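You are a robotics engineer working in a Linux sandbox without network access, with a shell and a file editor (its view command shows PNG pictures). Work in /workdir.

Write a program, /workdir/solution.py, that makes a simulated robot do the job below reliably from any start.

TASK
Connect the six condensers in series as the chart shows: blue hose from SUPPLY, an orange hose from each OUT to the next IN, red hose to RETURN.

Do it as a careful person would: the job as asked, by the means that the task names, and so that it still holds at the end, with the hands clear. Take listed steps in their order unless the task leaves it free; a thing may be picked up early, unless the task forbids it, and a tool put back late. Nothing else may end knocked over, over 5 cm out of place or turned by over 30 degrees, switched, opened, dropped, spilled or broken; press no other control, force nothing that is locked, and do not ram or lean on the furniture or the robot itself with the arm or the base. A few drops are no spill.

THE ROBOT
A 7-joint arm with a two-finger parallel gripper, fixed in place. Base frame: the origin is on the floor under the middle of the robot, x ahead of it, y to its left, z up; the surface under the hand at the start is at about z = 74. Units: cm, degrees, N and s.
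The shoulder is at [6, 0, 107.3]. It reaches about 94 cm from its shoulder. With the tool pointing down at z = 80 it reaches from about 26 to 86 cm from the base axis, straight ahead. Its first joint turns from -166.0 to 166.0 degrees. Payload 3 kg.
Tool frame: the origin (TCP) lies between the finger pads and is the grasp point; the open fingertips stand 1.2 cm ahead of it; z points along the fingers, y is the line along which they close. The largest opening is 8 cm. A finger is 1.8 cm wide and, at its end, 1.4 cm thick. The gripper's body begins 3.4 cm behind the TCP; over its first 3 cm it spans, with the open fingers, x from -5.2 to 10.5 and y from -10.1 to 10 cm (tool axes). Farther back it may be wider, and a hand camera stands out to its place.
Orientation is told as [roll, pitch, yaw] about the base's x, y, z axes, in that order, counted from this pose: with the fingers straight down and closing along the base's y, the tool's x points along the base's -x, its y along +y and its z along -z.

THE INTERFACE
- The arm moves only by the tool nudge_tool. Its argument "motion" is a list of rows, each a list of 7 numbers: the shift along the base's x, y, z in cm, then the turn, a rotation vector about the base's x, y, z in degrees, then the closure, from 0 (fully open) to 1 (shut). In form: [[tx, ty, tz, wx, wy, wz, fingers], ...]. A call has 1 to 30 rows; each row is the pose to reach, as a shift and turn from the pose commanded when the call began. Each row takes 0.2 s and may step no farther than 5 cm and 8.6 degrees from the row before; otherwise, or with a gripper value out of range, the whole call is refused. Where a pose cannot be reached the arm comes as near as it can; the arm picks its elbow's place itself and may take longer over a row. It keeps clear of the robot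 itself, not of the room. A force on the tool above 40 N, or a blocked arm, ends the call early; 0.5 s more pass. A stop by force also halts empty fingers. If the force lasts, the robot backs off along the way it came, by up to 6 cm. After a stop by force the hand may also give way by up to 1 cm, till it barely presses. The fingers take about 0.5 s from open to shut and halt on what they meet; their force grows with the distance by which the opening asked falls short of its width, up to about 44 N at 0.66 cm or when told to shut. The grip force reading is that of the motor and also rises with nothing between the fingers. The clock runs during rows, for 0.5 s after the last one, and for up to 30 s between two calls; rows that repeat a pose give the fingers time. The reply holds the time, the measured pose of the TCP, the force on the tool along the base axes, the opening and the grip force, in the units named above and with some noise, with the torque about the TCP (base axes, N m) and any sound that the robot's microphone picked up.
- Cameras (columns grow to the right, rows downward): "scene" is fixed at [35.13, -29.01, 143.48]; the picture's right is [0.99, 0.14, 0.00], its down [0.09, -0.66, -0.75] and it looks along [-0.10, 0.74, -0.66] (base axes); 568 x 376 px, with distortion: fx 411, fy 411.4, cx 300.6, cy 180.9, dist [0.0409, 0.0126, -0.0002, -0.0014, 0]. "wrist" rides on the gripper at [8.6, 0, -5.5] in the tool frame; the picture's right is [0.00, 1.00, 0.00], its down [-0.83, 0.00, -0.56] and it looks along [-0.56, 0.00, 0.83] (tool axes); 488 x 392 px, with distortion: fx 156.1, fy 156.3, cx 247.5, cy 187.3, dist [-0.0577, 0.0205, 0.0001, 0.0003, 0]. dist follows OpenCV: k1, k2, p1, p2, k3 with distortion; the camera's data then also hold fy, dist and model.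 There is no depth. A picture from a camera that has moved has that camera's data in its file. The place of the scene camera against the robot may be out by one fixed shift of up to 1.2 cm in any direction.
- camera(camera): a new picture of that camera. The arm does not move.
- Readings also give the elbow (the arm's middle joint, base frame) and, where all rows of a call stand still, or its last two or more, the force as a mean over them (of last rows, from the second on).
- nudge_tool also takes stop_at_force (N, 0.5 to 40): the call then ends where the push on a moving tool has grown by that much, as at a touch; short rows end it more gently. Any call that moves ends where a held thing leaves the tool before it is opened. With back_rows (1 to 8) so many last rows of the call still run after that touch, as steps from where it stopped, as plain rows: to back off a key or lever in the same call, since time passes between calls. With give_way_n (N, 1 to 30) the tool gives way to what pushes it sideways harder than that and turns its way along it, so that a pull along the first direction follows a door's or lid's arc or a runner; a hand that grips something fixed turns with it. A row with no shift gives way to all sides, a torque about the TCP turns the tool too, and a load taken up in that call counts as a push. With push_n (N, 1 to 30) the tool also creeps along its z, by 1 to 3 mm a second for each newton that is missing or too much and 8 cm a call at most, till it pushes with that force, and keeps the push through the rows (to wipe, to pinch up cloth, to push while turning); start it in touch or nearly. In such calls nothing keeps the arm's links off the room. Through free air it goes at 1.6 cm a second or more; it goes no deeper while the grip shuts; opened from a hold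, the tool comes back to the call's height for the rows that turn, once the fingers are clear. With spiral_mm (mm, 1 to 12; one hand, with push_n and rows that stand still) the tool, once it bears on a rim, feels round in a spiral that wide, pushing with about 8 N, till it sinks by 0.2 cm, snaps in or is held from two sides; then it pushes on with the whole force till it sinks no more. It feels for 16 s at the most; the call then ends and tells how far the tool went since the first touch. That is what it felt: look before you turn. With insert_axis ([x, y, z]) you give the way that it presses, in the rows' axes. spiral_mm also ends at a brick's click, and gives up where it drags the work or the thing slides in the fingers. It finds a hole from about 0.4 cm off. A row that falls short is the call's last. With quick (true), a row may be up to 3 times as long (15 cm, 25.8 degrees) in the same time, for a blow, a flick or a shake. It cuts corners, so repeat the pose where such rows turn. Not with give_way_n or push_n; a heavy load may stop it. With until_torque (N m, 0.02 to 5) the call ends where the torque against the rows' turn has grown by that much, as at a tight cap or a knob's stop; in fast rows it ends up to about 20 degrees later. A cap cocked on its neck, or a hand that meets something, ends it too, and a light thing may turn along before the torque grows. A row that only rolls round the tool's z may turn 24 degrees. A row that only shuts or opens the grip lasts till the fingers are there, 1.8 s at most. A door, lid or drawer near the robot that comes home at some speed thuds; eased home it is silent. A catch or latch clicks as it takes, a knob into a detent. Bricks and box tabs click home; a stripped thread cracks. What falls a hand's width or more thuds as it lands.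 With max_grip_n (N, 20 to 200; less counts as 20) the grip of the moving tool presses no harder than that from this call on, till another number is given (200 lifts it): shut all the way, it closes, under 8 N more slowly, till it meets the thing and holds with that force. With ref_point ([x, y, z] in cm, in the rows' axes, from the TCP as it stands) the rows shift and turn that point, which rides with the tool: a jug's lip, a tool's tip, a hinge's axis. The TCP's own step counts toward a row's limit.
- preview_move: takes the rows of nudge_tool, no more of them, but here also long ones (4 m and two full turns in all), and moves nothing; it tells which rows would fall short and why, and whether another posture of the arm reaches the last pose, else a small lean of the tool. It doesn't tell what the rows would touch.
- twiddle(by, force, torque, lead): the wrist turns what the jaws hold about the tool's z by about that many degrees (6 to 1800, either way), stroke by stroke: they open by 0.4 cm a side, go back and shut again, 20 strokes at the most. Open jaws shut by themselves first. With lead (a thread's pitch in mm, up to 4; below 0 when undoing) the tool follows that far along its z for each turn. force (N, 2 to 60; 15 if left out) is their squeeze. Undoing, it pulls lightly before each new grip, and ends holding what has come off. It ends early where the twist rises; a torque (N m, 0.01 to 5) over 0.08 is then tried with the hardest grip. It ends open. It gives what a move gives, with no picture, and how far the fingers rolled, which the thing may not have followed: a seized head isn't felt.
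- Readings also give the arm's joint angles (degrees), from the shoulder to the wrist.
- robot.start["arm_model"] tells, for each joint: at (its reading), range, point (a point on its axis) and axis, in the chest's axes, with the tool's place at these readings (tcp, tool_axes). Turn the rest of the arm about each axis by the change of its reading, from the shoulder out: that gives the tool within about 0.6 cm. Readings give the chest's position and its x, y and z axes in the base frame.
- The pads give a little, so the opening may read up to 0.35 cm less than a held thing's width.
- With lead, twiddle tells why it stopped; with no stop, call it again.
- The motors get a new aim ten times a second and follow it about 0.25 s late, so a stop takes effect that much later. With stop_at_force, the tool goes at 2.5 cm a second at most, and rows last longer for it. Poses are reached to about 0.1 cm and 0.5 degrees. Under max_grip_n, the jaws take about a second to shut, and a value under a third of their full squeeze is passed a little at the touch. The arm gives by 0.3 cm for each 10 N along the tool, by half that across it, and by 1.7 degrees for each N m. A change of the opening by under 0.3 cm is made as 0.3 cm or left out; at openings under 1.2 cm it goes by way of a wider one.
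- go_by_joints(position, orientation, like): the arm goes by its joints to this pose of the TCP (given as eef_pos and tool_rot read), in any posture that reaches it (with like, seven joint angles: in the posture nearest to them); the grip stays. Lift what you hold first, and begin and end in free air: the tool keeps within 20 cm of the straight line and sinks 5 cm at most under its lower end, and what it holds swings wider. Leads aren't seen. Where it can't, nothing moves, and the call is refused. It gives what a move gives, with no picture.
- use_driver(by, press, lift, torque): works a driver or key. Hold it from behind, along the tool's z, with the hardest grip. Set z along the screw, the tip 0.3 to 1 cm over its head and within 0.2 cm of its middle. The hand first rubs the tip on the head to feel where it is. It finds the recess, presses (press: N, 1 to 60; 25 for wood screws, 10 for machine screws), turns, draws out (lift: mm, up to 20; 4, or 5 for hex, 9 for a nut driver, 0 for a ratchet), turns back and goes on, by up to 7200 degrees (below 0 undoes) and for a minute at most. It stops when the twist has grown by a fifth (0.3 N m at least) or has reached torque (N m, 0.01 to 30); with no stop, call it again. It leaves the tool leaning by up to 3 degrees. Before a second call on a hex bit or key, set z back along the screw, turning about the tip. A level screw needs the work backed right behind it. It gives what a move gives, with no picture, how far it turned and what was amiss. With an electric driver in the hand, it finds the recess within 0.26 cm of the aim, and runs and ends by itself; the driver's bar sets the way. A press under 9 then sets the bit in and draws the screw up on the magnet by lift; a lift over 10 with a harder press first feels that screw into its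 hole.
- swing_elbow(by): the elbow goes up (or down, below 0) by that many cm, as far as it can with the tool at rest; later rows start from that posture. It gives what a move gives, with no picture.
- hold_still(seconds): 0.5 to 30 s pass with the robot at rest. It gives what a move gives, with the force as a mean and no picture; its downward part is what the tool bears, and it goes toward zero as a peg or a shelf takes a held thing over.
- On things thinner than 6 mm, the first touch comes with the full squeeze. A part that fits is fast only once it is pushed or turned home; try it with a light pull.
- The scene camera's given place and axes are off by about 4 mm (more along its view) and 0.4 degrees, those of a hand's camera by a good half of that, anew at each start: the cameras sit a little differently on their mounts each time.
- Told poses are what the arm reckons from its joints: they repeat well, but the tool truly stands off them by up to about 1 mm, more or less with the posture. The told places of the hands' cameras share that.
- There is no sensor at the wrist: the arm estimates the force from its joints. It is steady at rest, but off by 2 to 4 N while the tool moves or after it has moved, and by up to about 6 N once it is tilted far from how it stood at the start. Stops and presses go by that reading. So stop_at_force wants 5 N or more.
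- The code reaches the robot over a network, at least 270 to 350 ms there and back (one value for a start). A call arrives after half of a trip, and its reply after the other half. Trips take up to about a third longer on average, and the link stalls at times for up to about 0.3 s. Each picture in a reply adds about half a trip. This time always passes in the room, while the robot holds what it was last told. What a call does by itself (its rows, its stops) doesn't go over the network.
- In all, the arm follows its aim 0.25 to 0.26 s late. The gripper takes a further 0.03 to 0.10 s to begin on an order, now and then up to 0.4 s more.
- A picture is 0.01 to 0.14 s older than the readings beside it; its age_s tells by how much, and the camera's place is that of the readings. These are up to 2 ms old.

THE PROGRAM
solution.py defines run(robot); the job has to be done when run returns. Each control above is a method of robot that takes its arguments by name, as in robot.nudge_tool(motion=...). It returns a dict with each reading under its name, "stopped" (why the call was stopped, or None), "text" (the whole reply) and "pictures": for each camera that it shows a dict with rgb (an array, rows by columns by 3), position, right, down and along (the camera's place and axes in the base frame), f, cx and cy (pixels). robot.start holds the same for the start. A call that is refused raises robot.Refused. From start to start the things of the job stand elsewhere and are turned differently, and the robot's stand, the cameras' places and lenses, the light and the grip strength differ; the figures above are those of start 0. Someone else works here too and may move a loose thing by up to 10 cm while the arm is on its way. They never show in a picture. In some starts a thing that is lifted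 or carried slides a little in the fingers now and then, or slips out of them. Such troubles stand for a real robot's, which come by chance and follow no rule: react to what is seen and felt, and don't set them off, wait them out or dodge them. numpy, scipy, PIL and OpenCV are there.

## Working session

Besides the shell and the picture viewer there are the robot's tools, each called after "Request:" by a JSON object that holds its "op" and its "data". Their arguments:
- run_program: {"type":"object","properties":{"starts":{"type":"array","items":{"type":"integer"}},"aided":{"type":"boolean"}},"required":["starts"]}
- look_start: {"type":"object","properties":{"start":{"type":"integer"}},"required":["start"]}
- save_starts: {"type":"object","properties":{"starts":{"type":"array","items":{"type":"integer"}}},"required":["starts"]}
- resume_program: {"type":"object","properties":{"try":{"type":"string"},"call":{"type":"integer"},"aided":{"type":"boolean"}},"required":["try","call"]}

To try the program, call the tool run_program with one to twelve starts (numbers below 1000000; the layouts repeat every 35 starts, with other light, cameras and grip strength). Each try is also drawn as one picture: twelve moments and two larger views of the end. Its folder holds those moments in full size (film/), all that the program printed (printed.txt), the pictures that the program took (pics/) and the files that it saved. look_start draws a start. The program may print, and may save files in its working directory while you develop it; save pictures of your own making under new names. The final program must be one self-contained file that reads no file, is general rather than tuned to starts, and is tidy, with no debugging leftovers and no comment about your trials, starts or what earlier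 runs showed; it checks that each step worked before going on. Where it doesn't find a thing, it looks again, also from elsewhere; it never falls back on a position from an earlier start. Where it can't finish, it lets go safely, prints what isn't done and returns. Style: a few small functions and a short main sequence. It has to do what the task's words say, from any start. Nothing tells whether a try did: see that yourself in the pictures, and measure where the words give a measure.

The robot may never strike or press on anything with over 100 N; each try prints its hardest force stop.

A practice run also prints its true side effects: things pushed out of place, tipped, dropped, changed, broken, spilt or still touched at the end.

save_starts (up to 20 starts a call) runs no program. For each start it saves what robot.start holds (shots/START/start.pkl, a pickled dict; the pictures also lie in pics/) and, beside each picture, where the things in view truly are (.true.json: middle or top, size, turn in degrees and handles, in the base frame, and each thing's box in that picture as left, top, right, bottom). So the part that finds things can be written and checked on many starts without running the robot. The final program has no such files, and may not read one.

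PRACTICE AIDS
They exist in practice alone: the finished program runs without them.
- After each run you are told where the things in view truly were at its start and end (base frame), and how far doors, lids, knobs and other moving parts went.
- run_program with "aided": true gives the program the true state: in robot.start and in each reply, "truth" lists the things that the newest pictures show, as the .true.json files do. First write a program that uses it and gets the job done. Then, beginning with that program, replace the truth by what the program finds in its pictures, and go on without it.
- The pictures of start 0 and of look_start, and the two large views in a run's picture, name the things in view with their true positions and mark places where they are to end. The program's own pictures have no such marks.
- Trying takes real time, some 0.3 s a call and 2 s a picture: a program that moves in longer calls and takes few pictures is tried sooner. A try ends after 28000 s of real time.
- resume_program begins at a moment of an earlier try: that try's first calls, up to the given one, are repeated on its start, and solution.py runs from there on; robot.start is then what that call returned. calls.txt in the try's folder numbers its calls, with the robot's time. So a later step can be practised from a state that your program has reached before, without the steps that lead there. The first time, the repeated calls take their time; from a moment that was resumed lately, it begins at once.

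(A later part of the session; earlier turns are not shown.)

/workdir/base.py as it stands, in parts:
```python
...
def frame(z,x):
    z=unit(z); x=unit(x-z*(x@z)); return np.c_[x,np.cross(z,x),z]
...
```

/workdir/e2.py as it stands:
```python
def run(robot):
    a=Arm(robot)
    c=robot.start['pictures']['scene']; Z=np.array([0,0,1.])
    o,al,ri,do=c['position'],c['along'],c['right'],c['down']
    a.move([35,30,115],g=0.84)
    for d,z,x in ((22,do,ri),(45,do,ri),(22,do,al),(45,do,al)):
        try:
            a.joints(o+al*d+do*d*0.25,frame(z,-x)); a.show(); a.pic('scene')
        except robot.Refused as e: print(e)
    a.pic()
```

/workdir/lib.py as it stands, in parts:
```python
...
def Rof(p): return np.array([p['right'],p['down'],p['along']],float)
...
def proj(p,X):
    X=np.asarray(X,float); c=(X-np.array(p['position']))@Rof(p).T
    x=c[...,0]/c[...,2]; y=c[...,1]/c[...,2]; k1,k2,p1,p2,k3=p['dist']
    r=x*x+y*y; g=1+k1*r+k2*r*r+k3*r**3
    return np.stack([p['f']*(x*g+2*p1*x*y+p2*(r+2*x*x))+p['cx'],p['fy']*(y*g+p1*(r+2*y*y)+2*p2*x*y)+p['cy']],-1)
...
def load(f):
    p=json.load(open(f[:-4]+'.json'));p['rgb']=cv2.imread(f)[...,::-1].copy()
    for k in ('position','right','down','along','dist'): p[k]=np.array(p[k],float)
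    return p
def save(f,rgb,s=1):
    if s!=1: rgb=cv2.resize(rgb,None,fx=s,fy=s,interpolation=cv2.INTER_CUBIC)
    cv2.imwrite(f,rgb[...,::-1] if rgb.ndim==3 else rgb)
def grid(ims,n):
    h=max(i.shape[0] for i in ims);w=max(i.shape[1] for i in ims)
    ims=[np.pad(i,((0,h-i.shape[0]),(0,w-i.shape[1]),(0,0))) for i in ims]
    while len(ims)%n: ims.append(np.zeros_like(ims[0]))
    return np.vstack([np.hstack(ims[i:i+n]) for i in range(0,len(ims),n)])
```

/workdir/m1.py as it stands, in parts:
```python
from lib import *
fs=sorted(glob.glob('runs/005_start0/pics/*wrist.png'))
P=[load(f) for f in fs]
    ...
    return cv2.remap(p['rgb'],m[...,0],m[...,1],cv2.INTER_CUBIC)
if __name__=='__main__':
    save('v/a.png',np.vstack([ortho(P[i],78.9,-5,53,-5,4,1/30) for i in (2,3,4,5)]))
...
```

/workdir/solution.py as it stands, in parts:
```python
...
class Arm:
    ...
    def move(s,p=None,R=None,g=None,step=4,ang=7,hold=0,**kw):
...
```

View /workdir/v/a.png

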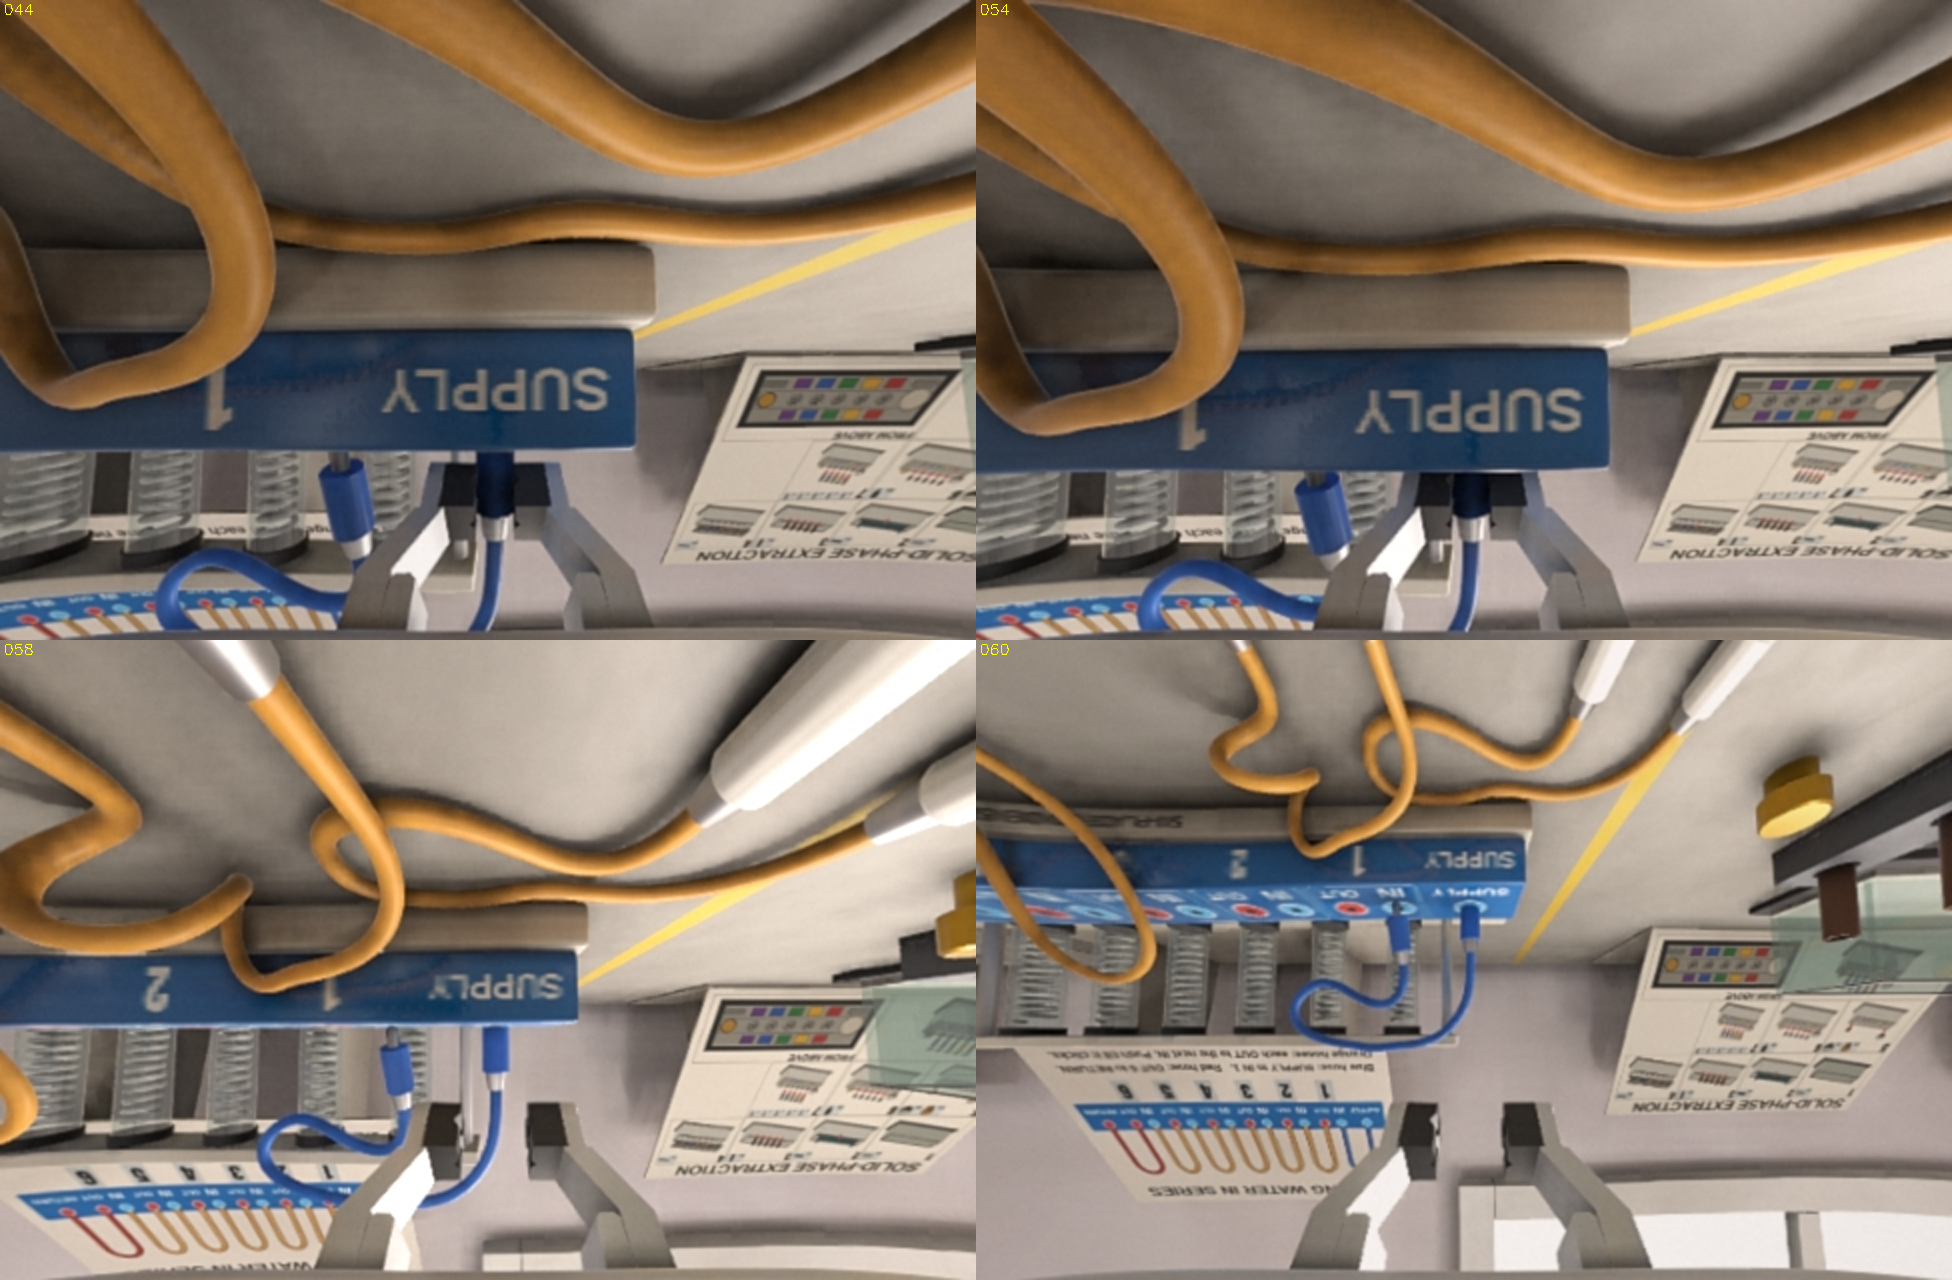

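Request:
{"op": "resume_program", "data": {"try": "runs/008_start0", "call": 35}}

```text
start 0: the program ran to its end; ended at 55 s after 6 calls; force stops 0; side effects: bank hose blue0 a is still touched; picture: runs/010_start0/film.png
truly, at the start (base frame, cm): blue hose middle [23.0, 48.5, 74.4]; hose coupling middle [15.0, 46.8, 74.6], turned -29.0 degrees; hose coupling middle [18.8, 44.6, 74.6], turned -29.0 degrees; orange hose middle [10.7, 61.5, 74.4]; hose coupling middle [2.4, 63.6, 74.6], turned -52.0 degrees; hose coupling middle [5.2, 60.1, 74.6], turned -51.0 degrees; orange hose middle [15.9, 55.0, 75.7]; hose coupling middle [9.1, 53.0, 74.7], turned -38.0 degrees; hose coupling middle [12.4, 50.3, 74.7], turned -42.0 degrees; orange hose middle [34.9, 26.7, 74.4]; hose coupling middle [30.3, 19.1, 74.6], turned -18.0 degrees; hose coupling middle [32.2, 18.0, 74.6], turned -29.0 degrees; orange hose middle [29.6, 45.9, 78.6]; hose coupling middle [24.3, 41.1, 74.7], turned -33.0 degrees; hose coupling middle [28.1, 38.8, 74.6], turned -33.0 degrees; orange hose middle [48.7, 16.4, 74.4]
truly, at the end (base frame, cm): blue hose middle [21.6, 61.5, 85.8]; hose coupling middle [16.3, 65.1, 80.7], turned -43.0 degrees; hose coupling middle [19.1, 61.4, 80.7], turned -40.0 degrees; orange hose middle [10.7, 61.5, 74.4]; orange hose middle [15.9, 54.9, 75.7]; orange hose middle [34.9, 26.7, 74.4]; hose coupling middle [30.3, 19.1, 74.6], turned -18.0 degrees; hose coupling middle [32.2, 18.0, 74.6], turned -29.0 degrees; orange hose middle [29.6, 45.9, 78.5]; hose coupling middle [24.3, 41.1, 74.7], turned -33.0 degrees; hose coupling middle [28.1, 38.7, 74.7], turned -34.0 degrees; orange hose middle [48.7, 16.4, 74.4]; hose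 coupling middle [39.6, 14.9, 74.6], turned -67.0 degrees; hose coupling middle [41.3, 10.8, 74.6], turned -67.0 degrees; red hose middle [19.1, 30.0, 74.3]; hose coupling middle [19.6, 21.0, 74.1], turned 16.0 degrees
time_s: 46.4
eef_pos: [15.64, 64.31, 80.54]
tool_rot: [0.5, -52.5, 45.5]
wrist_force: [-2.5, -0.1, 14.6]
mean force: [-2.57, -0.02, 14.53]
ft_torque: [-0.07, -0.32, -0.42]
finger_gap: 1.16
grasp_force: 44.0
joint angles: [22.0, 77.0, 68.8, 119.4, -142.9, 77.2, 111.8]
elbow: [32.3, 18.91, 111.49]
joints allow a turn about the tool's z of: [20.0, -350.0]
chest position: [-0.02, -0.03, 107.29]
chest axes: [[1.0, 0.0, 0.0001], [0.0, 1.0, 0.0004], [-0.0001, -0.0004, 1.0]]
heard: snap
time_s: 48.0
eef_pos: [15.62, 64.31, 80.52]
tool_rot: [0.3, -52.8, 45.4]
wrist_force: [-1.8, -4.4, 23.3]
mean force: [-1.79, -4.43, 23.33]
ft_torque: [-0.06, -0.4, -0.45]
finger_gap: 1.16
grasp_force: 43.8
joint angles: [22.2, 77.0, 68.7, 119.3, -143.1, 77.5, 112.0]
elbow: [32.21, 18.99, 111.51]
joints allow a turn about the tool's z of: [20.0, -350.0]
chest position: [-0.02, -0.05, 107.31]
chest axes: [[1.0, 0.0, 0.0001], [0.0, 1.0, 0.0006], [-0.0001, -0.0006, 1.0]]
[15.63, 64.31, 80.53] [-2.46, 0.57, 13.64] None ['mean force', "joints allow a turn about the tool's z of"]
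[15.64, 64.31, 80.54] [-3.12, 2.34, 4.61] None ['mean force', "joints allow a turn about the tool's z of"]
[15.66, 64.33, 80.57] [-3.79, 2.62, -7.65] None ['mean force', "joints allow a turn about the tool's z of"]
[15.71, 64.37, 81.35] [-2.06, 1.58, 1.01] None ['mean force', "joints allow a turn about the tool's z of", 'heard']
```

```bash
cd /workdir && cat > m3.py <<'EOF'
from lib import *
import time
PORT_U=np.array([0]+[4.7+7*k+d for k in range(6) for d in (0,3.2)]+[47.6])
TOP=78.8
def chroma(p):
    L=np.log(cv2.GaussianBlur(p['rgb'].astype(np.float32),(0,0),.6)+10)
    c=np.dstack([L[...,0]-L[...,1],L[...,1]-L[...,2]])
    return c-np.median(c[:300].reshape(-1,2),0)
def sample(p,img,X,border=0):
    m=proj(p,X).astype(np.float32)
    c=(X-p['position'])@Rof(p).T
    m[c[...,2]<.45*np.linalg.norm(c,axis=-1)]=-9
    return cv2.remap(img,m[...,0],m[...,1],cv2.INTER_LINEAR,borderValue=border)
def find(pics):
    res=.5; g=np.arange(-100,100,res); X=np.stack([*np.meshgrid(g,g),np.full((len(g),len(g)),TOP)],-1)
    blue=0;red=0
    for p in pics:
        c=chroma(p)
        blue=blue+sample(p,np.clip(-(c[...,0]+c[...,1])/.5,0,1).astype(np.float32),X)
        red=red+sample(p,np.clip((c[...,0]+.3)/.8,0,1).astype(np.float32),X)
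    k=np.arange(-30,30.1,res); kx,ky=np.meshgrid(k,k); best=[]
    for yaw in np.radians(np.arange(0,180,1.5)):
        a=kx*np.cos(yaw)+ky*np.sin(yaw); b=ky*np.cos(yaw)-kx*np.sin(yaw)
        inner=(abs(a)<26.8)&(abs(b)<2.5); outer=(abs(a)<30)&(abs(b)<7)&~inner
        s=cv2.filter2D(blue,-1,(inner/inner.sum()-outer/outer.sum()).astype(np.float32))
        i=np.unravel_index(s.argmax(),s.shape); best.append((s[i],yaw,X[i]))
    s,yaw,c=max(best,key=lambda t:t[0])
    u=np.array([np.cos(yaw),np.sin(yaw),0]); n=np.cross([0,0,1],u)
    if n@c<0:u,n=-u,-n
    return s,c-23.8*u+.6*n,u,n
if __name__=='__main__':
  out=[]
  for st in range(24):
    d=pickle.load(open(f'shots/{st}/start.pkl','rb')); t=time.time()
    s,S,u,n=find(d['pictures'].values())
    seen={}
    for c in ['scene','wrist']:
        for t_ in json.load(open(f'shots/{st}/pics/000_{c}.true.json'))['things']:
            if t_['name']=='hose coupling': seen[tuple(t_['centre'])]=t_
    cs=np.array(list(seen)); yaw=np.degrees(np.arctan2(u[1],u[0]))
    print(st,round(s,2),S.round(1),round(yaw),'base u,n',(-S@u).round(),(-S@n).round(),'n',np.sort((cs-S)@n).round().astype(int),round(time.time()-t,1))
    uu,nn=np.meshgrid(np.arange(-14,62,.14),np.arange(8,-34,-.14)); X=S+uu[...,None]*u+nn[...,None]*n; X[...,2]=np.where(nn>-3.2,TOP,74.5)
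    p=d['pictures']['scene']; im=sample(p,p['rgb'],X)
    for k in PORT_U: cv2.circle(im,(int((k+14)/.14),int(8/.14)),1,(0,255,0),-1)
    cv2.putText(im,str(st),(3,14),0,.5,(255,255,0),1); out.append(im)
  save('v/a.png',grid(out[:12],3)); save('v/b.png',grid(out[12:],3))
EOF
python3 m3.py
```

```text
0 1.11 [15.2 63.4 78.8] -42 base u,n 31.0 -57.0 n [-23 -22 -12 -12 -12 -12 -10 -10  -9  -8] 1.2
1 1.16 [26.6 62.8 78.8] -45 base u,n 26.0 -63.0 n [-24 -23 -22 -22 -13 -12 -12 -12  -8] 1.1
2 1.27 [68.3 45.7 78.8] -93 base u,n 49.0 -66.0 n [-24 -23 -22 -21 -17 -15 -12 -11 -11  -9] 1.1
3 1.22 [26.1 67.3 78.8] -44 base u,n 27.0 -67.0 n [-23 -22 -20 -19 -19 -19 -14 -14 -14 -13] 1.1
4 1.09 [73.7 25.3 78.8] -92 base u,n 27.0 -73.0 n [-24 -24 -23 -23 -12 -11 -10  -9  -8  -7] 1.1
5 0.98 [64.4 46.3 78.8] -87 base u,n 43.0 -67.0 n [-19 -19 -19 -18 -17 -16 -13 -13  -8  -8] 1.2
6 0.96 [25.1 79.8 78.8] -45 base u,n 39.0 -74.0 n [-24 -24 -22 -21 -18 -17 -15 -15 -14 -14] 1.3
7 1.21 [60.7 31.3 78.8] -92 base u,n 33.0 -60.0 n [-19 -19 -19 -18 -18 -18 -17 -16 -12 -11] 1.3
8 1.33 [79.2 35.3 78.8] -92 base u,n 37.0 -78.0 n [-24 -22 -19 -19 -16 -16 -13 -13 -11 -10] 1.3
9 1.03 [27.1 73.8 78.8] -44 base u,n 31.0 -72.0 n [-19 -18 -18 -18 -17 -16  -9  -9  -8  -6] 0.9
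10 0.96 [25.1 76.3 78.8] -45 base u,n 36.0 -72.0 n [-22 -21 -21 -20 -15 -13 -11  -9  -8  -8] 0.9
11 1.22 [29.7 71.9 78.8] -42 base u,n 26.0 -73.0 n [-22 -21 -20 -20 -12 -11 -11 -10 -10  -9] 0.9
12 1.2 [46.5 52.  78.8] -50 base u,n 9.0 -69.0 n [-21 -19 -18 -17 -16 -15 -14 -13 -12 -11] 0.9
13 1.39 [25.1 72.3 78.8] -45 base u,n 33.0 -69.0 n [-22 -22 -20 -20 -19 -17 -12 -12 -10  -8] 0.9
14 0.91 [21.5 76.6 78.8] -48 base u,n 43.0 -67.0 n [-14 -14 -13 -13 -13 -12 -12 -12 -11 -11] 0.9
15 0.98 [ 47.2 117.3  78.8] -92 base u,n 118.0 -44.0 n [-1  0  0  0  9  9 10 11 12 13] 0.9
16 1.11 [23.1 70.8 78.8] -45 base u,n 34.0 -66.0 n [-21 -20 -19 -19 -14 -13 -13 -12 -12 -10] 0.9
17 1.07 [21.1 67.8 78.8] -45 base u,n 33.0 -63.0 n [-24 -24 -16 -15 -14 -14 -13 -12 -12 -11] 0.8
18 1.2 [34.1 63.3 78.8] -45 base u,n 21.0 -69.0 n [-24 -24 -16 -16 -15 -15 -14 -13 -12 -11] 0.9
19 1.14 [15.6 80.3 78.8] -45 base u,n 46.0 -68.0 n [-22 -20 -18 -15 -15 -15 -13 -13 -12 -11] 0.9
20 1.34 [35.1 54.3 78.8] -45 base u,n 14.0 -63.0 n [-17 -16 -16 -16 -14 -12 -11 -10  -9  -9] 0.8
21 1.29 [23.1 72.8 78.8] -45 base u,n 35.0 -68.0 n [-23 -23 -22 -22 -21 -21 -12 -12 -11  -9] 0.9
22 1.29 [68.2 45.3 78.8] -92 base u,n 47.0 -67.0 n [-24 -24 -21 -21 -14 -13 -13 -13 -12 -12] 0.9
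23 0.98 [19.1 75.8 78.8] -45 base u,n 40.0 -67.0 n [-27 -25 -22 -22 -22 -20 -20 -18 -16 -15] 0.9
```

View /workdir/v/b.png

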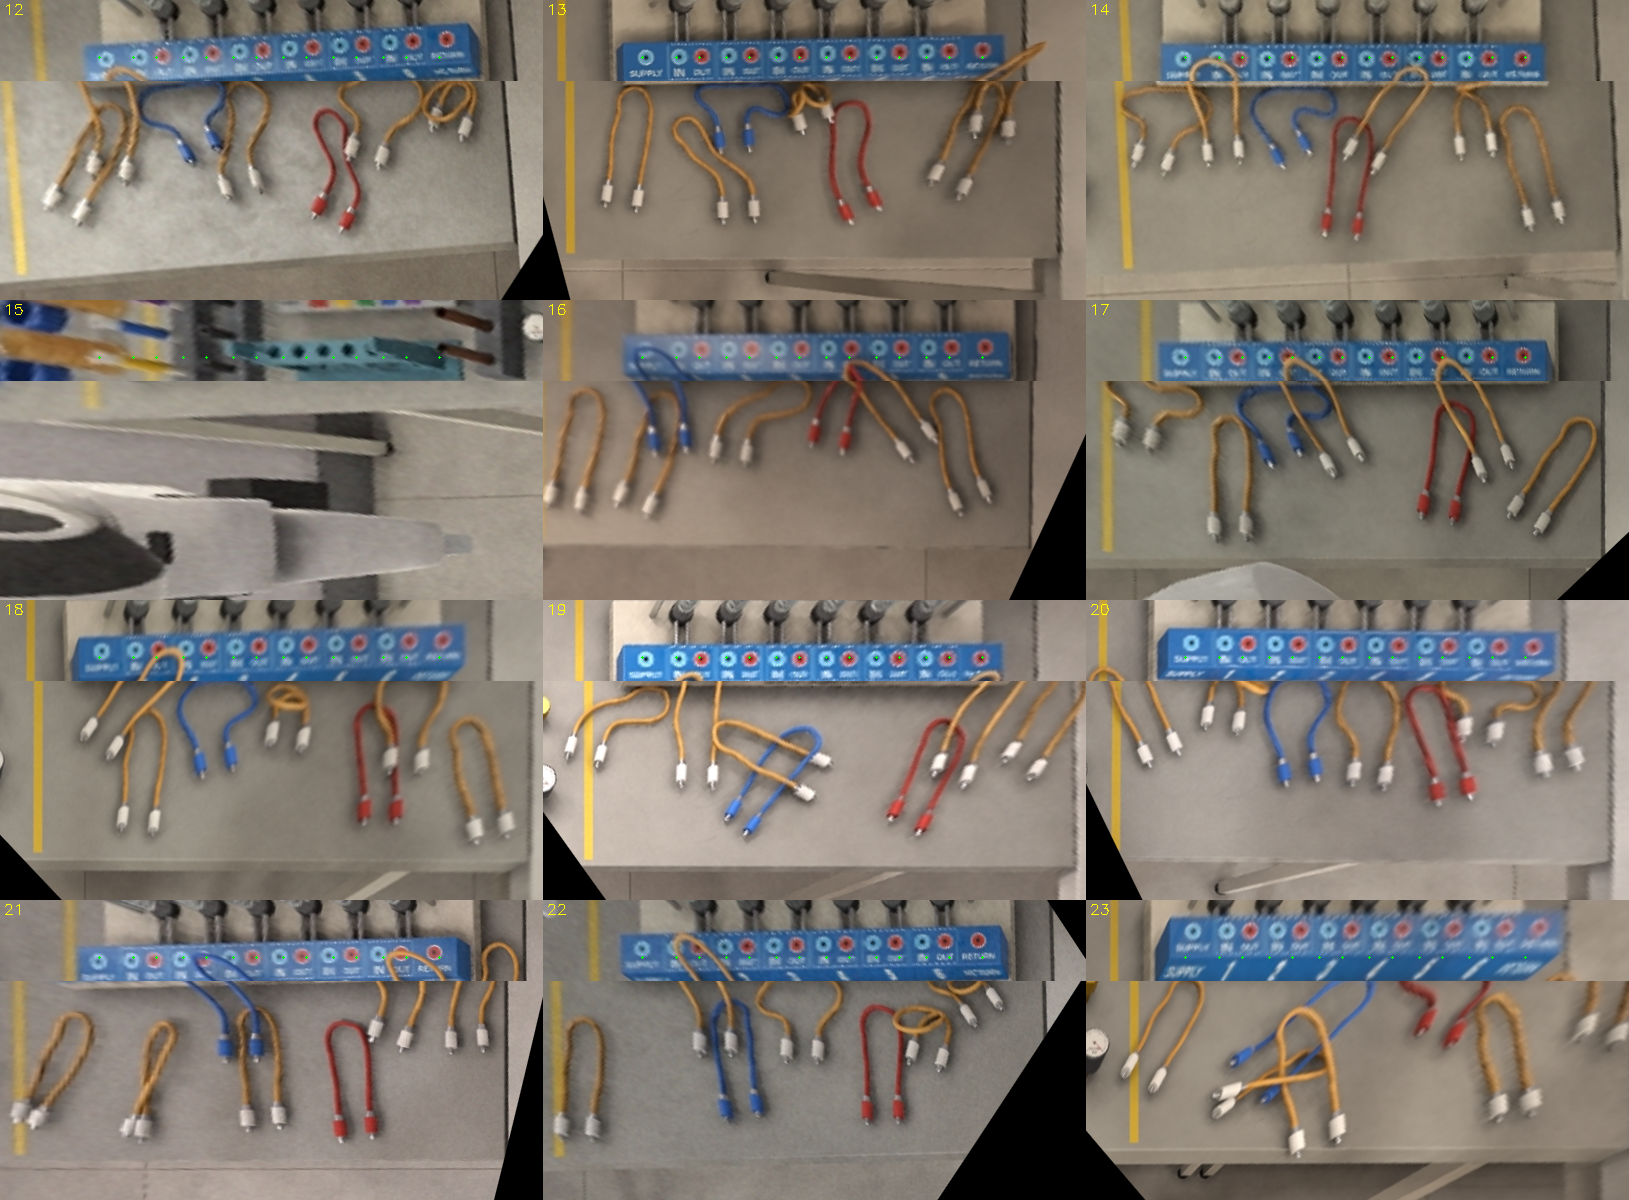

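```bash
mkdir -p /workdir/src && cd /workdir && cat > src/a_core.py <<'EOF'
"""Connect six condensers in series: blue hose, five orange hoses, red hose."""
import cv2
import numpy as np
from scipy.optimize import least_squares
from scipy.spatial.transform import Rotation

UP = np.array([0.0, 0.0, 1.0])
TOOL_DOWN = np.diag([-1.0, 1.0, -1.0])
TABLE = 74.0
PORT_HEIGHT = 4.8
PORTS = np.array([0] + [4.7 + 7 * k + d for k in range(6) for d in (0, 3.2)] + [47.6])


def unit(v):
    v = np.asarray(v, float)
    return v / np.maximum(np.linalg.norm(v, axis=-1, keepdims=True), 1e-9)


def turn(axis, degrees):
    return Rotation.from_rotvec(unit(axis) * degrees, degrees=True).as_matrix()


def angle(a, b):
    return np.degrees(np.arccos(np.clip(np.sum(unit(a) * unit(b), -1), -1, 1)))


class Bench:
    """The manifold's frame: x along the ports from SUPPLY, y toward the condensers, z up from their faces."""

    def __init__(self, origin, yaw):
        self.origin, self.yaw, self.axes = np.array(origin, float), yaw, turn(UP, yaw)

    def to_base(self, points):
        return np.asarray(points) @ self.axes.T + self.origin

    def from_base(self, points):
        return (np.asarray(points) - self.origin) @ self.axes


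class View:
    """A picture with its camera; `mount` corrects the told place, `bench` sets the frame."""

    def __init__(self, picture, bench=None, mount=np.zeros(6)):
        self.picture = picture
        self.log = np.log(picture["rgb"].astype(np.float32) + 10)
        tint = self.log[:300] - self.log[:300].mean(2, keepdims=True)
        self.log -= np.median(tint.reshape(-1, 3), 0)
        self.place(bench, mount)

    def place(self, bench, mount):
        told = np.array([self.picture[k] for k in ("right", "down", "along")], float)
        self.axes = Rotation.from_rotvec(mount[3:], degrees=True).as_matrix() @ told
        self.eye = self.picture["position"] + mount[:3] @ told
        if bench is not None:
            self.axes, self.eye = self.axes @ bench.axes, bench.from_base(self.eye)
        return self

    def pixels(self, points):
        p = self.picture
        k1, k2, p1, p2, k3 = p.get("dist", np.zeros(5))
        c = (points - self.eye) @ self.axes.T
        depth = np.maximum(c[..., 2], 0.3 * np.hypot(c[..., 0], c[..., 1]) + 1e-6)
        x, y = c[..., 0] / depth, c[..., 1] / depth
        r = x * x + y * y
        gain = 1 + r * (k1 + r * (k2 + r * k3))
        return np.stack([p["f"] * (x * gain + 2 * p1 * x * y + p2 * (r + 2 * x * x)) + p["cx"],
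                         p.get("fy", p["f"]) * (y * gain + p1 * (r + 2 * y * y) + 2 * p2 * x * y) + p["cy"]], -1)

    def sample(self, image, points):
        """The image's values where the points show; zero outside the picture."""
        at = self.pixels(points).astype(np.float32).reshape(-1, 2)
        rows = np.pad(at, ((0, -len(at) % 1024), (0, 0))).reshape(-1, 1024, 2)
        got = cv2.remap(image, rows, None, cv2.INTER_LINEAR)
        return got.reshape(-1, *image.shape[2:])[:len(at)].reshape(*points.shape[:-1], *image.shape[2:])


def plane(xs, ys, z):
    x, y = np.meshgrid(xs, ys)
    return np.dstack([x, y, np.full(x.shape, float(z))])


def find_manifold(pictures):
    """Rough frame of the blue bar with its seven red ports, or None."""
    cells = np.arange(-100, 100, 0.4)
    top = plane(cells, cells, TABLE + PORT_HEIGHT)
    blue = red = 0
    for view in map(View, pictures):
        r, g, b = cv2.split(view.log)
        bluish = view.sample(np.clip((b - r) / 0.5, 0, 1), top)
        warm = view.sample(r - g, top)
        spots = cv2.GaussianBlur(warm, (0, 0), 1.2) - cv2.GaussianBlur(warm, (0, 0), 4)
        blue, red = np.maximum(blue, bluish), red + np.clip(spots / 0.3, -1, 1) * cv2.blur(bluish, (11, 11))
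    x, y = np.meshgrid(*[np.arange(-75, 76) * 0.4] * 2)
    best = (0.0, None)
    for yaw in np.arange(-180, 180, 1.5):
        along, back = turn(UP, yaw).T[:2]
        u, n = x * along[0] + y * along[1], x * back[0] + y * back[1]
        bar = (abs(u) < 26.8) & (abs(n + 0.6) < 2.5)
        rim = (abs(u) < 30) & (abs(n + 0.6) < 7) & ~bar
        dots = np.hypot(abs(u[..., None] + PORTS[-1] / 2 - PORTS[[2, 4, 6, 8, 10, 12, 13]]).min(-1), n) < 0.6
        score = np.maximum(cv2.filter2D(blue, -1, bar / bar.sum() - rim / rim.sum()), 0)
        score *= cv2.filter2D(red, -1, dots / dots.sum()) * (top @ back > 30) * (np.hypot(*top.T[:2]).T < 95)
        at = np.unravel_index(score.argmax(), score.shape)
        if score[at] > best[0]:
            best = (score[at], Bench(top[at] - PORTS[-1] / 2 * along, yaw))
    print('manifold score', best[0])  # DEBUG
    return best[1] if best[0] > 0.05 else None


def spot_port(view, port, reach):
    """The pixel at which a port's ring shows, sought within `reach` of its expected place, or None."""
    step = 0.05
    ring = np.hypot(*np.meshgrid(*[np.arange(-27, 28) * step] * 2))
    pattern = (ring < 1.06) * (1.0 if port % 2 == 0 and port or port == 13 else 0.6)
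    pattern[(ring > 0.92) & (ring < 1.06)], pattern[ring < 0.28] = 1.1, 0
    cells = np.arange(-27 - int(reach / step), 28 + int(reach / step)) * step
    patch = view.sample(view.picture["rgb"][..., 0].astype(np.float32), plane(PORTS[port] + cells, cells, 0))
    match = cv2.matchTemplate(patch, cv2.GaussianBlur(pattern.astype(np.float32), (0, 0), 1.6), cv2.TM_CCOEFF_NORMED)
    i, j = np.unravel_index(match.argmax(), match.shape)
    if match[i, j] < 0.8 or patch.min() == 0 or not (0 < i < len(match) - 1 and 0 < j < len(match) - 1):
        return None
    peak = [(m[0] - m[2]) / (2 * (m[0] - 2 * m[1] + m[2]) - 1e-9) for m in (match[i, j - 1:j + 2], match[i - 1:i + 2, j])]
    return view.pixels(np.array([PORTS[port] + cells[j + 27] + peak[0] * step, cells[i + 27] + peak[1] * step, 0]))


def calibrate(views, bench):
    """Fit the manifold's frame and the wrist camera's true mount to the port rings in all views."""
    x = np.r_[bench.origin, bench.yaw, np.zeros(6)]
    for reach in (1.5, 0.6, 0.3):
        seen = []
        for view in views:
            view.place(Bench(x[:3], x[3]), x[4:])
            spots = {k: spot_port(view, k, reach) for k in range(14) if np.linalg.norm([PORTS[k], 0, 0] - view.eye) < 30}
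            spots = {k: s for k, s in spots.items() if s is not None}
            if spots:
                seen.append((view, np.outer(PORTS[list(spots)], [1, 0, 0]), np.array(list(spots.values()))))
        if sum(len(s[1]) for s in seen) < 2 * len(views):
            return None

        def misfit(x):
            errors = [(v.place(Bench(x[:3], x[3]), x[4:]).pixels(p) - s).ravel() for v, p, s in seen]
            return np.concatenate(errors + [x[4:] / 0.25 * 0.3])

        x = least_squares(misfit, x, loss="soft_l1", f_scale=0.5).x
    print('calib', [len(s[1]) for s in seen], x.round(3).tolist(), 'rms', np.sqrt(np.mean(misfit(x)[:-6] ** 2)).round(3))  # DEBUG
    return Bench(x[:3], x[3]), x[4:]
EOF
cat > t1.py <<'EOF'
exec(open('src/a_core.py').read())
import lib,pickle,time,glob
out=[]
for st in range(24):
    d=pickle.load(open(f'shots/{st}/start.pkl','rb')); t=time.time()
    b=find_manifold(list(d['pictures'].values())); print(st,b.origin.round(1),b.yaw,round(time.time()-t,1))
    X=plane(np.arange(-8,56,.12),np.arange(5,-6,-.12),0)
    for p in d['pictures'].values():
        im=View(p,b).sample(p['rgb'],X).copy()
        for k in PORTS: cv2.circle(im,(int((k+8)/.12),int(5/.12)),1,(0,255,0),-1)
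        cv2.putText(im,str(st),(3,14),0,.5,(255,255,0),1); out.append(im)
    if st==0: b0=b
lib.save('v/a.png',lib.grid(out,4))
fs=sorted(glob.glob('runs/005_start0/pics/*wrist.png'))[1:]+['runs/007_start0/pics/%03d_wrist.png'%k for k in (12,16,19,32)]
calibrate([View(lib.load(f)) for f in fs],b0)
EOF
python3 t1.py
```

```text
manifold score 0.7656614
0 [15.9 64.8 78.8] -43.5 8.0
manifold score 0.6566354
1 [27.6 62.4 78.8] -45.0 7.4
manifold score 0.68490934
2 [68.2 46.2 78.8] -91.5 9.7
manifold score 0.7187116
3 [27.1 69.2 78.8] -43.5 6.5
manifold score 0.5933765
4 [73.  24.6 78.8] -88.5 6.6
manifold score 0.419284
5 [67.  47.8 78.8] -88.5 6.8
manifold score 0.39504927
6 [27.2 79.7 78.8] -46.5 6.4
manifold score 0.54778326
7 [61.8 31.  78.8] -91.5 6.2
manifold score 0.95712703
8 [79.4 35.4 78.8] -91.5 6.4
manifold score 0.29574582
9 [30.7 73.6 78.8] -43.5 6.3
manifold score 0.66989607
10 [24.8 76.4 78.8] -45.0 6.3
manifold score 0.7904841
11 [30.3 72.8 78.8] -43.5 6.1
manifold score 0.770792
12 [46.4 51.7 78.8] -46.5 6.1
manifold score 0.94957566
13 [25.1 71.6 78.8] -43.5 6.0
manifold score 0.77636963
14 [21.3 76.9 78.8] -48.0 6.1
manifold score 0.33333394
15 [68.2 42.2 78.8] -88.5 9.9
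manifold score 0.5831717
16 [23.5 70.8 78.8] -43.5 8.9
manifold score 0.67435837
17 [21.2 67.6 78.8] -45.0 6.1
manifold score 0.768081
18 [34.7 63.2 78.8] -43.5 6.2
manifold score 0.4458405
19 [15.1 80.  78.8] -43.5 6.0
manifold score 0.93213767
20 [36.4 54.8 78.8] -45.0 6.1
manifold score 0.6788524
21 [22.3 73.2 78.8] -43.5 7.4
manifold score 0.8675586
22 [69.2 45.4 78.8] -90.0 6.7
manifold score 0.3335201
23 [21.6 78.1 78.8] -46.5 7.7
calib [6, 5, 6, 5, 5, 4, 5, 1, 6, 3, 4] [16.225, 64.915, 78.894, -43.98, 0.136, 0.151, 0.116, 0.029, -0.142, -0.113] rms 0.117
```

View /workdir/v/a.png

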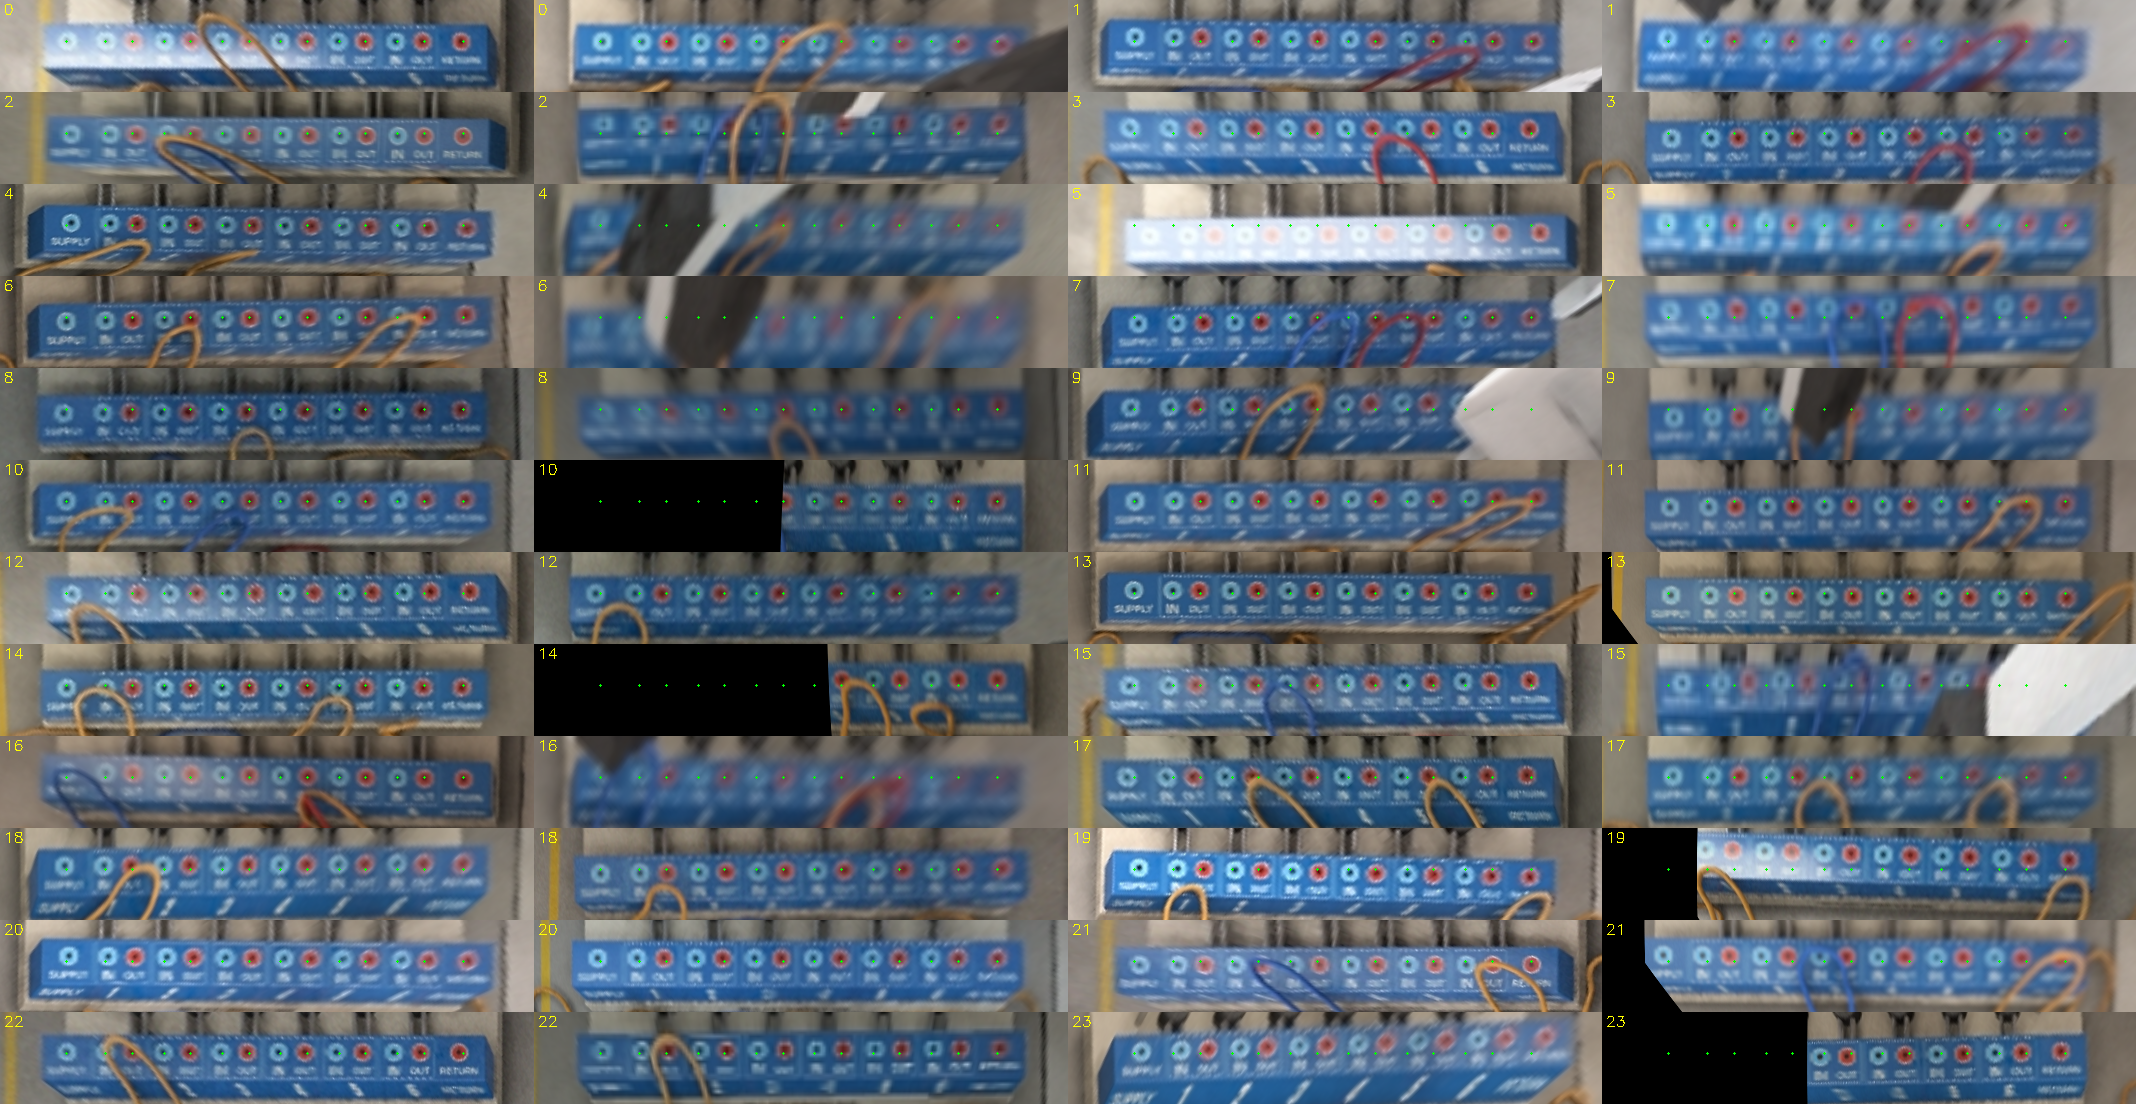

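```bash
cd /workdir && cat > src/b_arm.py <<'EOF'


def hand_frame(pitch, yaw=0.0):
    """Tool axes in the bench frame, camera on the robot's side; pitch > 0 points the fingers away from the robot."""
    return turn(UP, yaw) @ turn([1, 0, 0], pitch) @ np.array([[0.0, -1, 0], [-1, 0, 0], [0, 0, -1]])


class Arm:
    """The robot, driven in the bench frame."""

    def __init__(self, robot, bench):
        self.robot, self.bench, self.mount, self.reply = robot, bench, np.zeros(6), robot.start
        self.opening = robot.start["finger_gap"]

    @property
    def at(self):
        return self.bench.from_base(self.reply["eef_pos"])

    @property
    def frame(self):
        return self.bench.axes.T @ Rotation.from_euler("xyz", self.reply["tool_rot"], degrees=True).as_matrix() @ TOOL_DOWN

    @property
    def force(self):
        return np.array(self.reply.get("mean force", self.reply["wrist_force"])) @ self.bench.axes

    def go(self, *stops, opening=None, step=3.0, rest=0, **options):
        """Move through stops, each a point or a (point, frame) pair; True if nothing stopped the move."""
        self.opening = self.opening if opening is None else opening
        path = [(self.at, self.frame)]
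        for stop in stops or [self.at]:
            (p0, r0), (p1, r1) = path[-1], stop if isinstance(stop, tuple) else (stop, path[-1][1])
            spin = Rotation.from_matrix(r1 @ r0.T).as_rotvec()
            count = int(max(np.linalg.norm(p1 - p0) / step, np.degrees(np.linalg.norm(spin)) / 7)) + 1
            path += [(p0 + (p1 - p0) * s, Rotation.from_rotvec(spin * s).as_matrix() @ r0)
                     for s in np.arange(1, count + 1) / count]
        path += path[-1:] * rest
        for first in range(0, len(path) - 1, 30):
            (p0, r0), grip = path[first], float(np.clip(1 - self.opening / 8, 0, 1))
            rows = [[*self.bench.axes @ (p - p0), *self.bench.axes @ Rotation.from_matrix(r @ r0.T).as_rotvec(degrees=True), grip]
                    for p, r in path[first + 1:first + 31]]
            self.reply = self.robot.nudge_tool(motion=np.array(rows).tolist(), **options)
            trace(self, path[-1])  # DEBUG
            if self.reply["stopped"]:
                return False
        return True

    def look(self):
        shot = self.robot.camera(camera="wrist")
        keep(self, shot)  # DEBUG
        return View(shot["pictures"]["wrist"], self.bench, self.mount)

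    def look_from(self, point, frame, **options):
        self.go((np.array(point, float), frame), rest=1, **options)
        return self.look()
EOF
cat > src/z_debug.py <<'EOF'


import pickle, time
LOG = []
def f1(v, k=2): return np.round(np.asarray(v, float), k).tolist()
def trace(arm, goal):
    r = arm.reply; e = np.linalg.norm(arm.at - goal[0]); a = np.degrees(Rotation.from_matrix(arm.frame @ goal[1].T).magnitude())
    with open('trace.txt', 'a') as f:
        print('t', r['time_s'], 'at', f1(arm.at), 'z', f1(arm.frame[:, 2]), 'err %.2f %.1f' % (e, a), 'F', f1(arm.force, 1), 'gap', r['finger_gap'], 'q', f1(r['joint angles'], 0), r.get('heard') or '', r['stopped'] or '', file=f)
def keep(arm, shot):
    p = shot['pictures']['wrist']
    LOG.append(dict(position=np.array(p['position']), truth=shot.get('truth'), origin=arm.bench.origin, yaw=arm.bench.yaw, mount=arm.mount, at=arm.at, frame=arm.frame, gap=arm.reply['finger_gap'], t=arm.reply['time_s']))
    pickle.dump(LOG, open('log.pkl', 'wb'))
    with open('trace.txt', 'a') as f:
        print('   pic', len(LOG) - 1, file=f)
EOF
cat > e5.py <<'EOF'


def run(robot):
    t0=time.time()
    arm=Arm(robot,find_manifold(robot.start['pictures'].values()))
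    arm.go(np.r_[arm.at[:2],max(arm.at[2],22)])
    arm.go((np.array([4,-16,22.]),hand_frame(0)))
    views=[arm.look_from([u,-13,13],hand_frame(-15)) for u in (2,17,32,47)]
    views+=[arm.look_from(p,hand_frame(*a)) for p,a in (([40,-3,11],(5,25)),([24,-3,12],(45,0)),([8,-3,11],(5,-25)))]
    bench=find_manifold([v.picture for v in views[:4]])
    print(arm.bench.origin,arm.bench.yaw,bench.origin,bench.yaw)
    arm.bench,arm.mount=calibrate(views,bench)
    print('t',arm.reply['time_s'],time.time()-t0)
    for u in (0,16,32,47.6):
        arm.go((np.array([u,-15,10.]),hand_frame(-38)),opening=1.3)
        arm.go((np.array([u,-8,14.]),hand_frame(0)))
        arm.go((np.array([u,-1,12.]),hand_frame(52)))
        if u in(0,47.6): arm.look()
        arm.go(np.array([u,-1,8.]))
        arm.go(np.array([u,-4,14.]))
    print('t',arm.reply['time_s'],time.time()-t0)
EOF
cat src/a_core.py src/b_arm.py src/z_debug.py e5.py > solution.py
```

```text
(no output)
```

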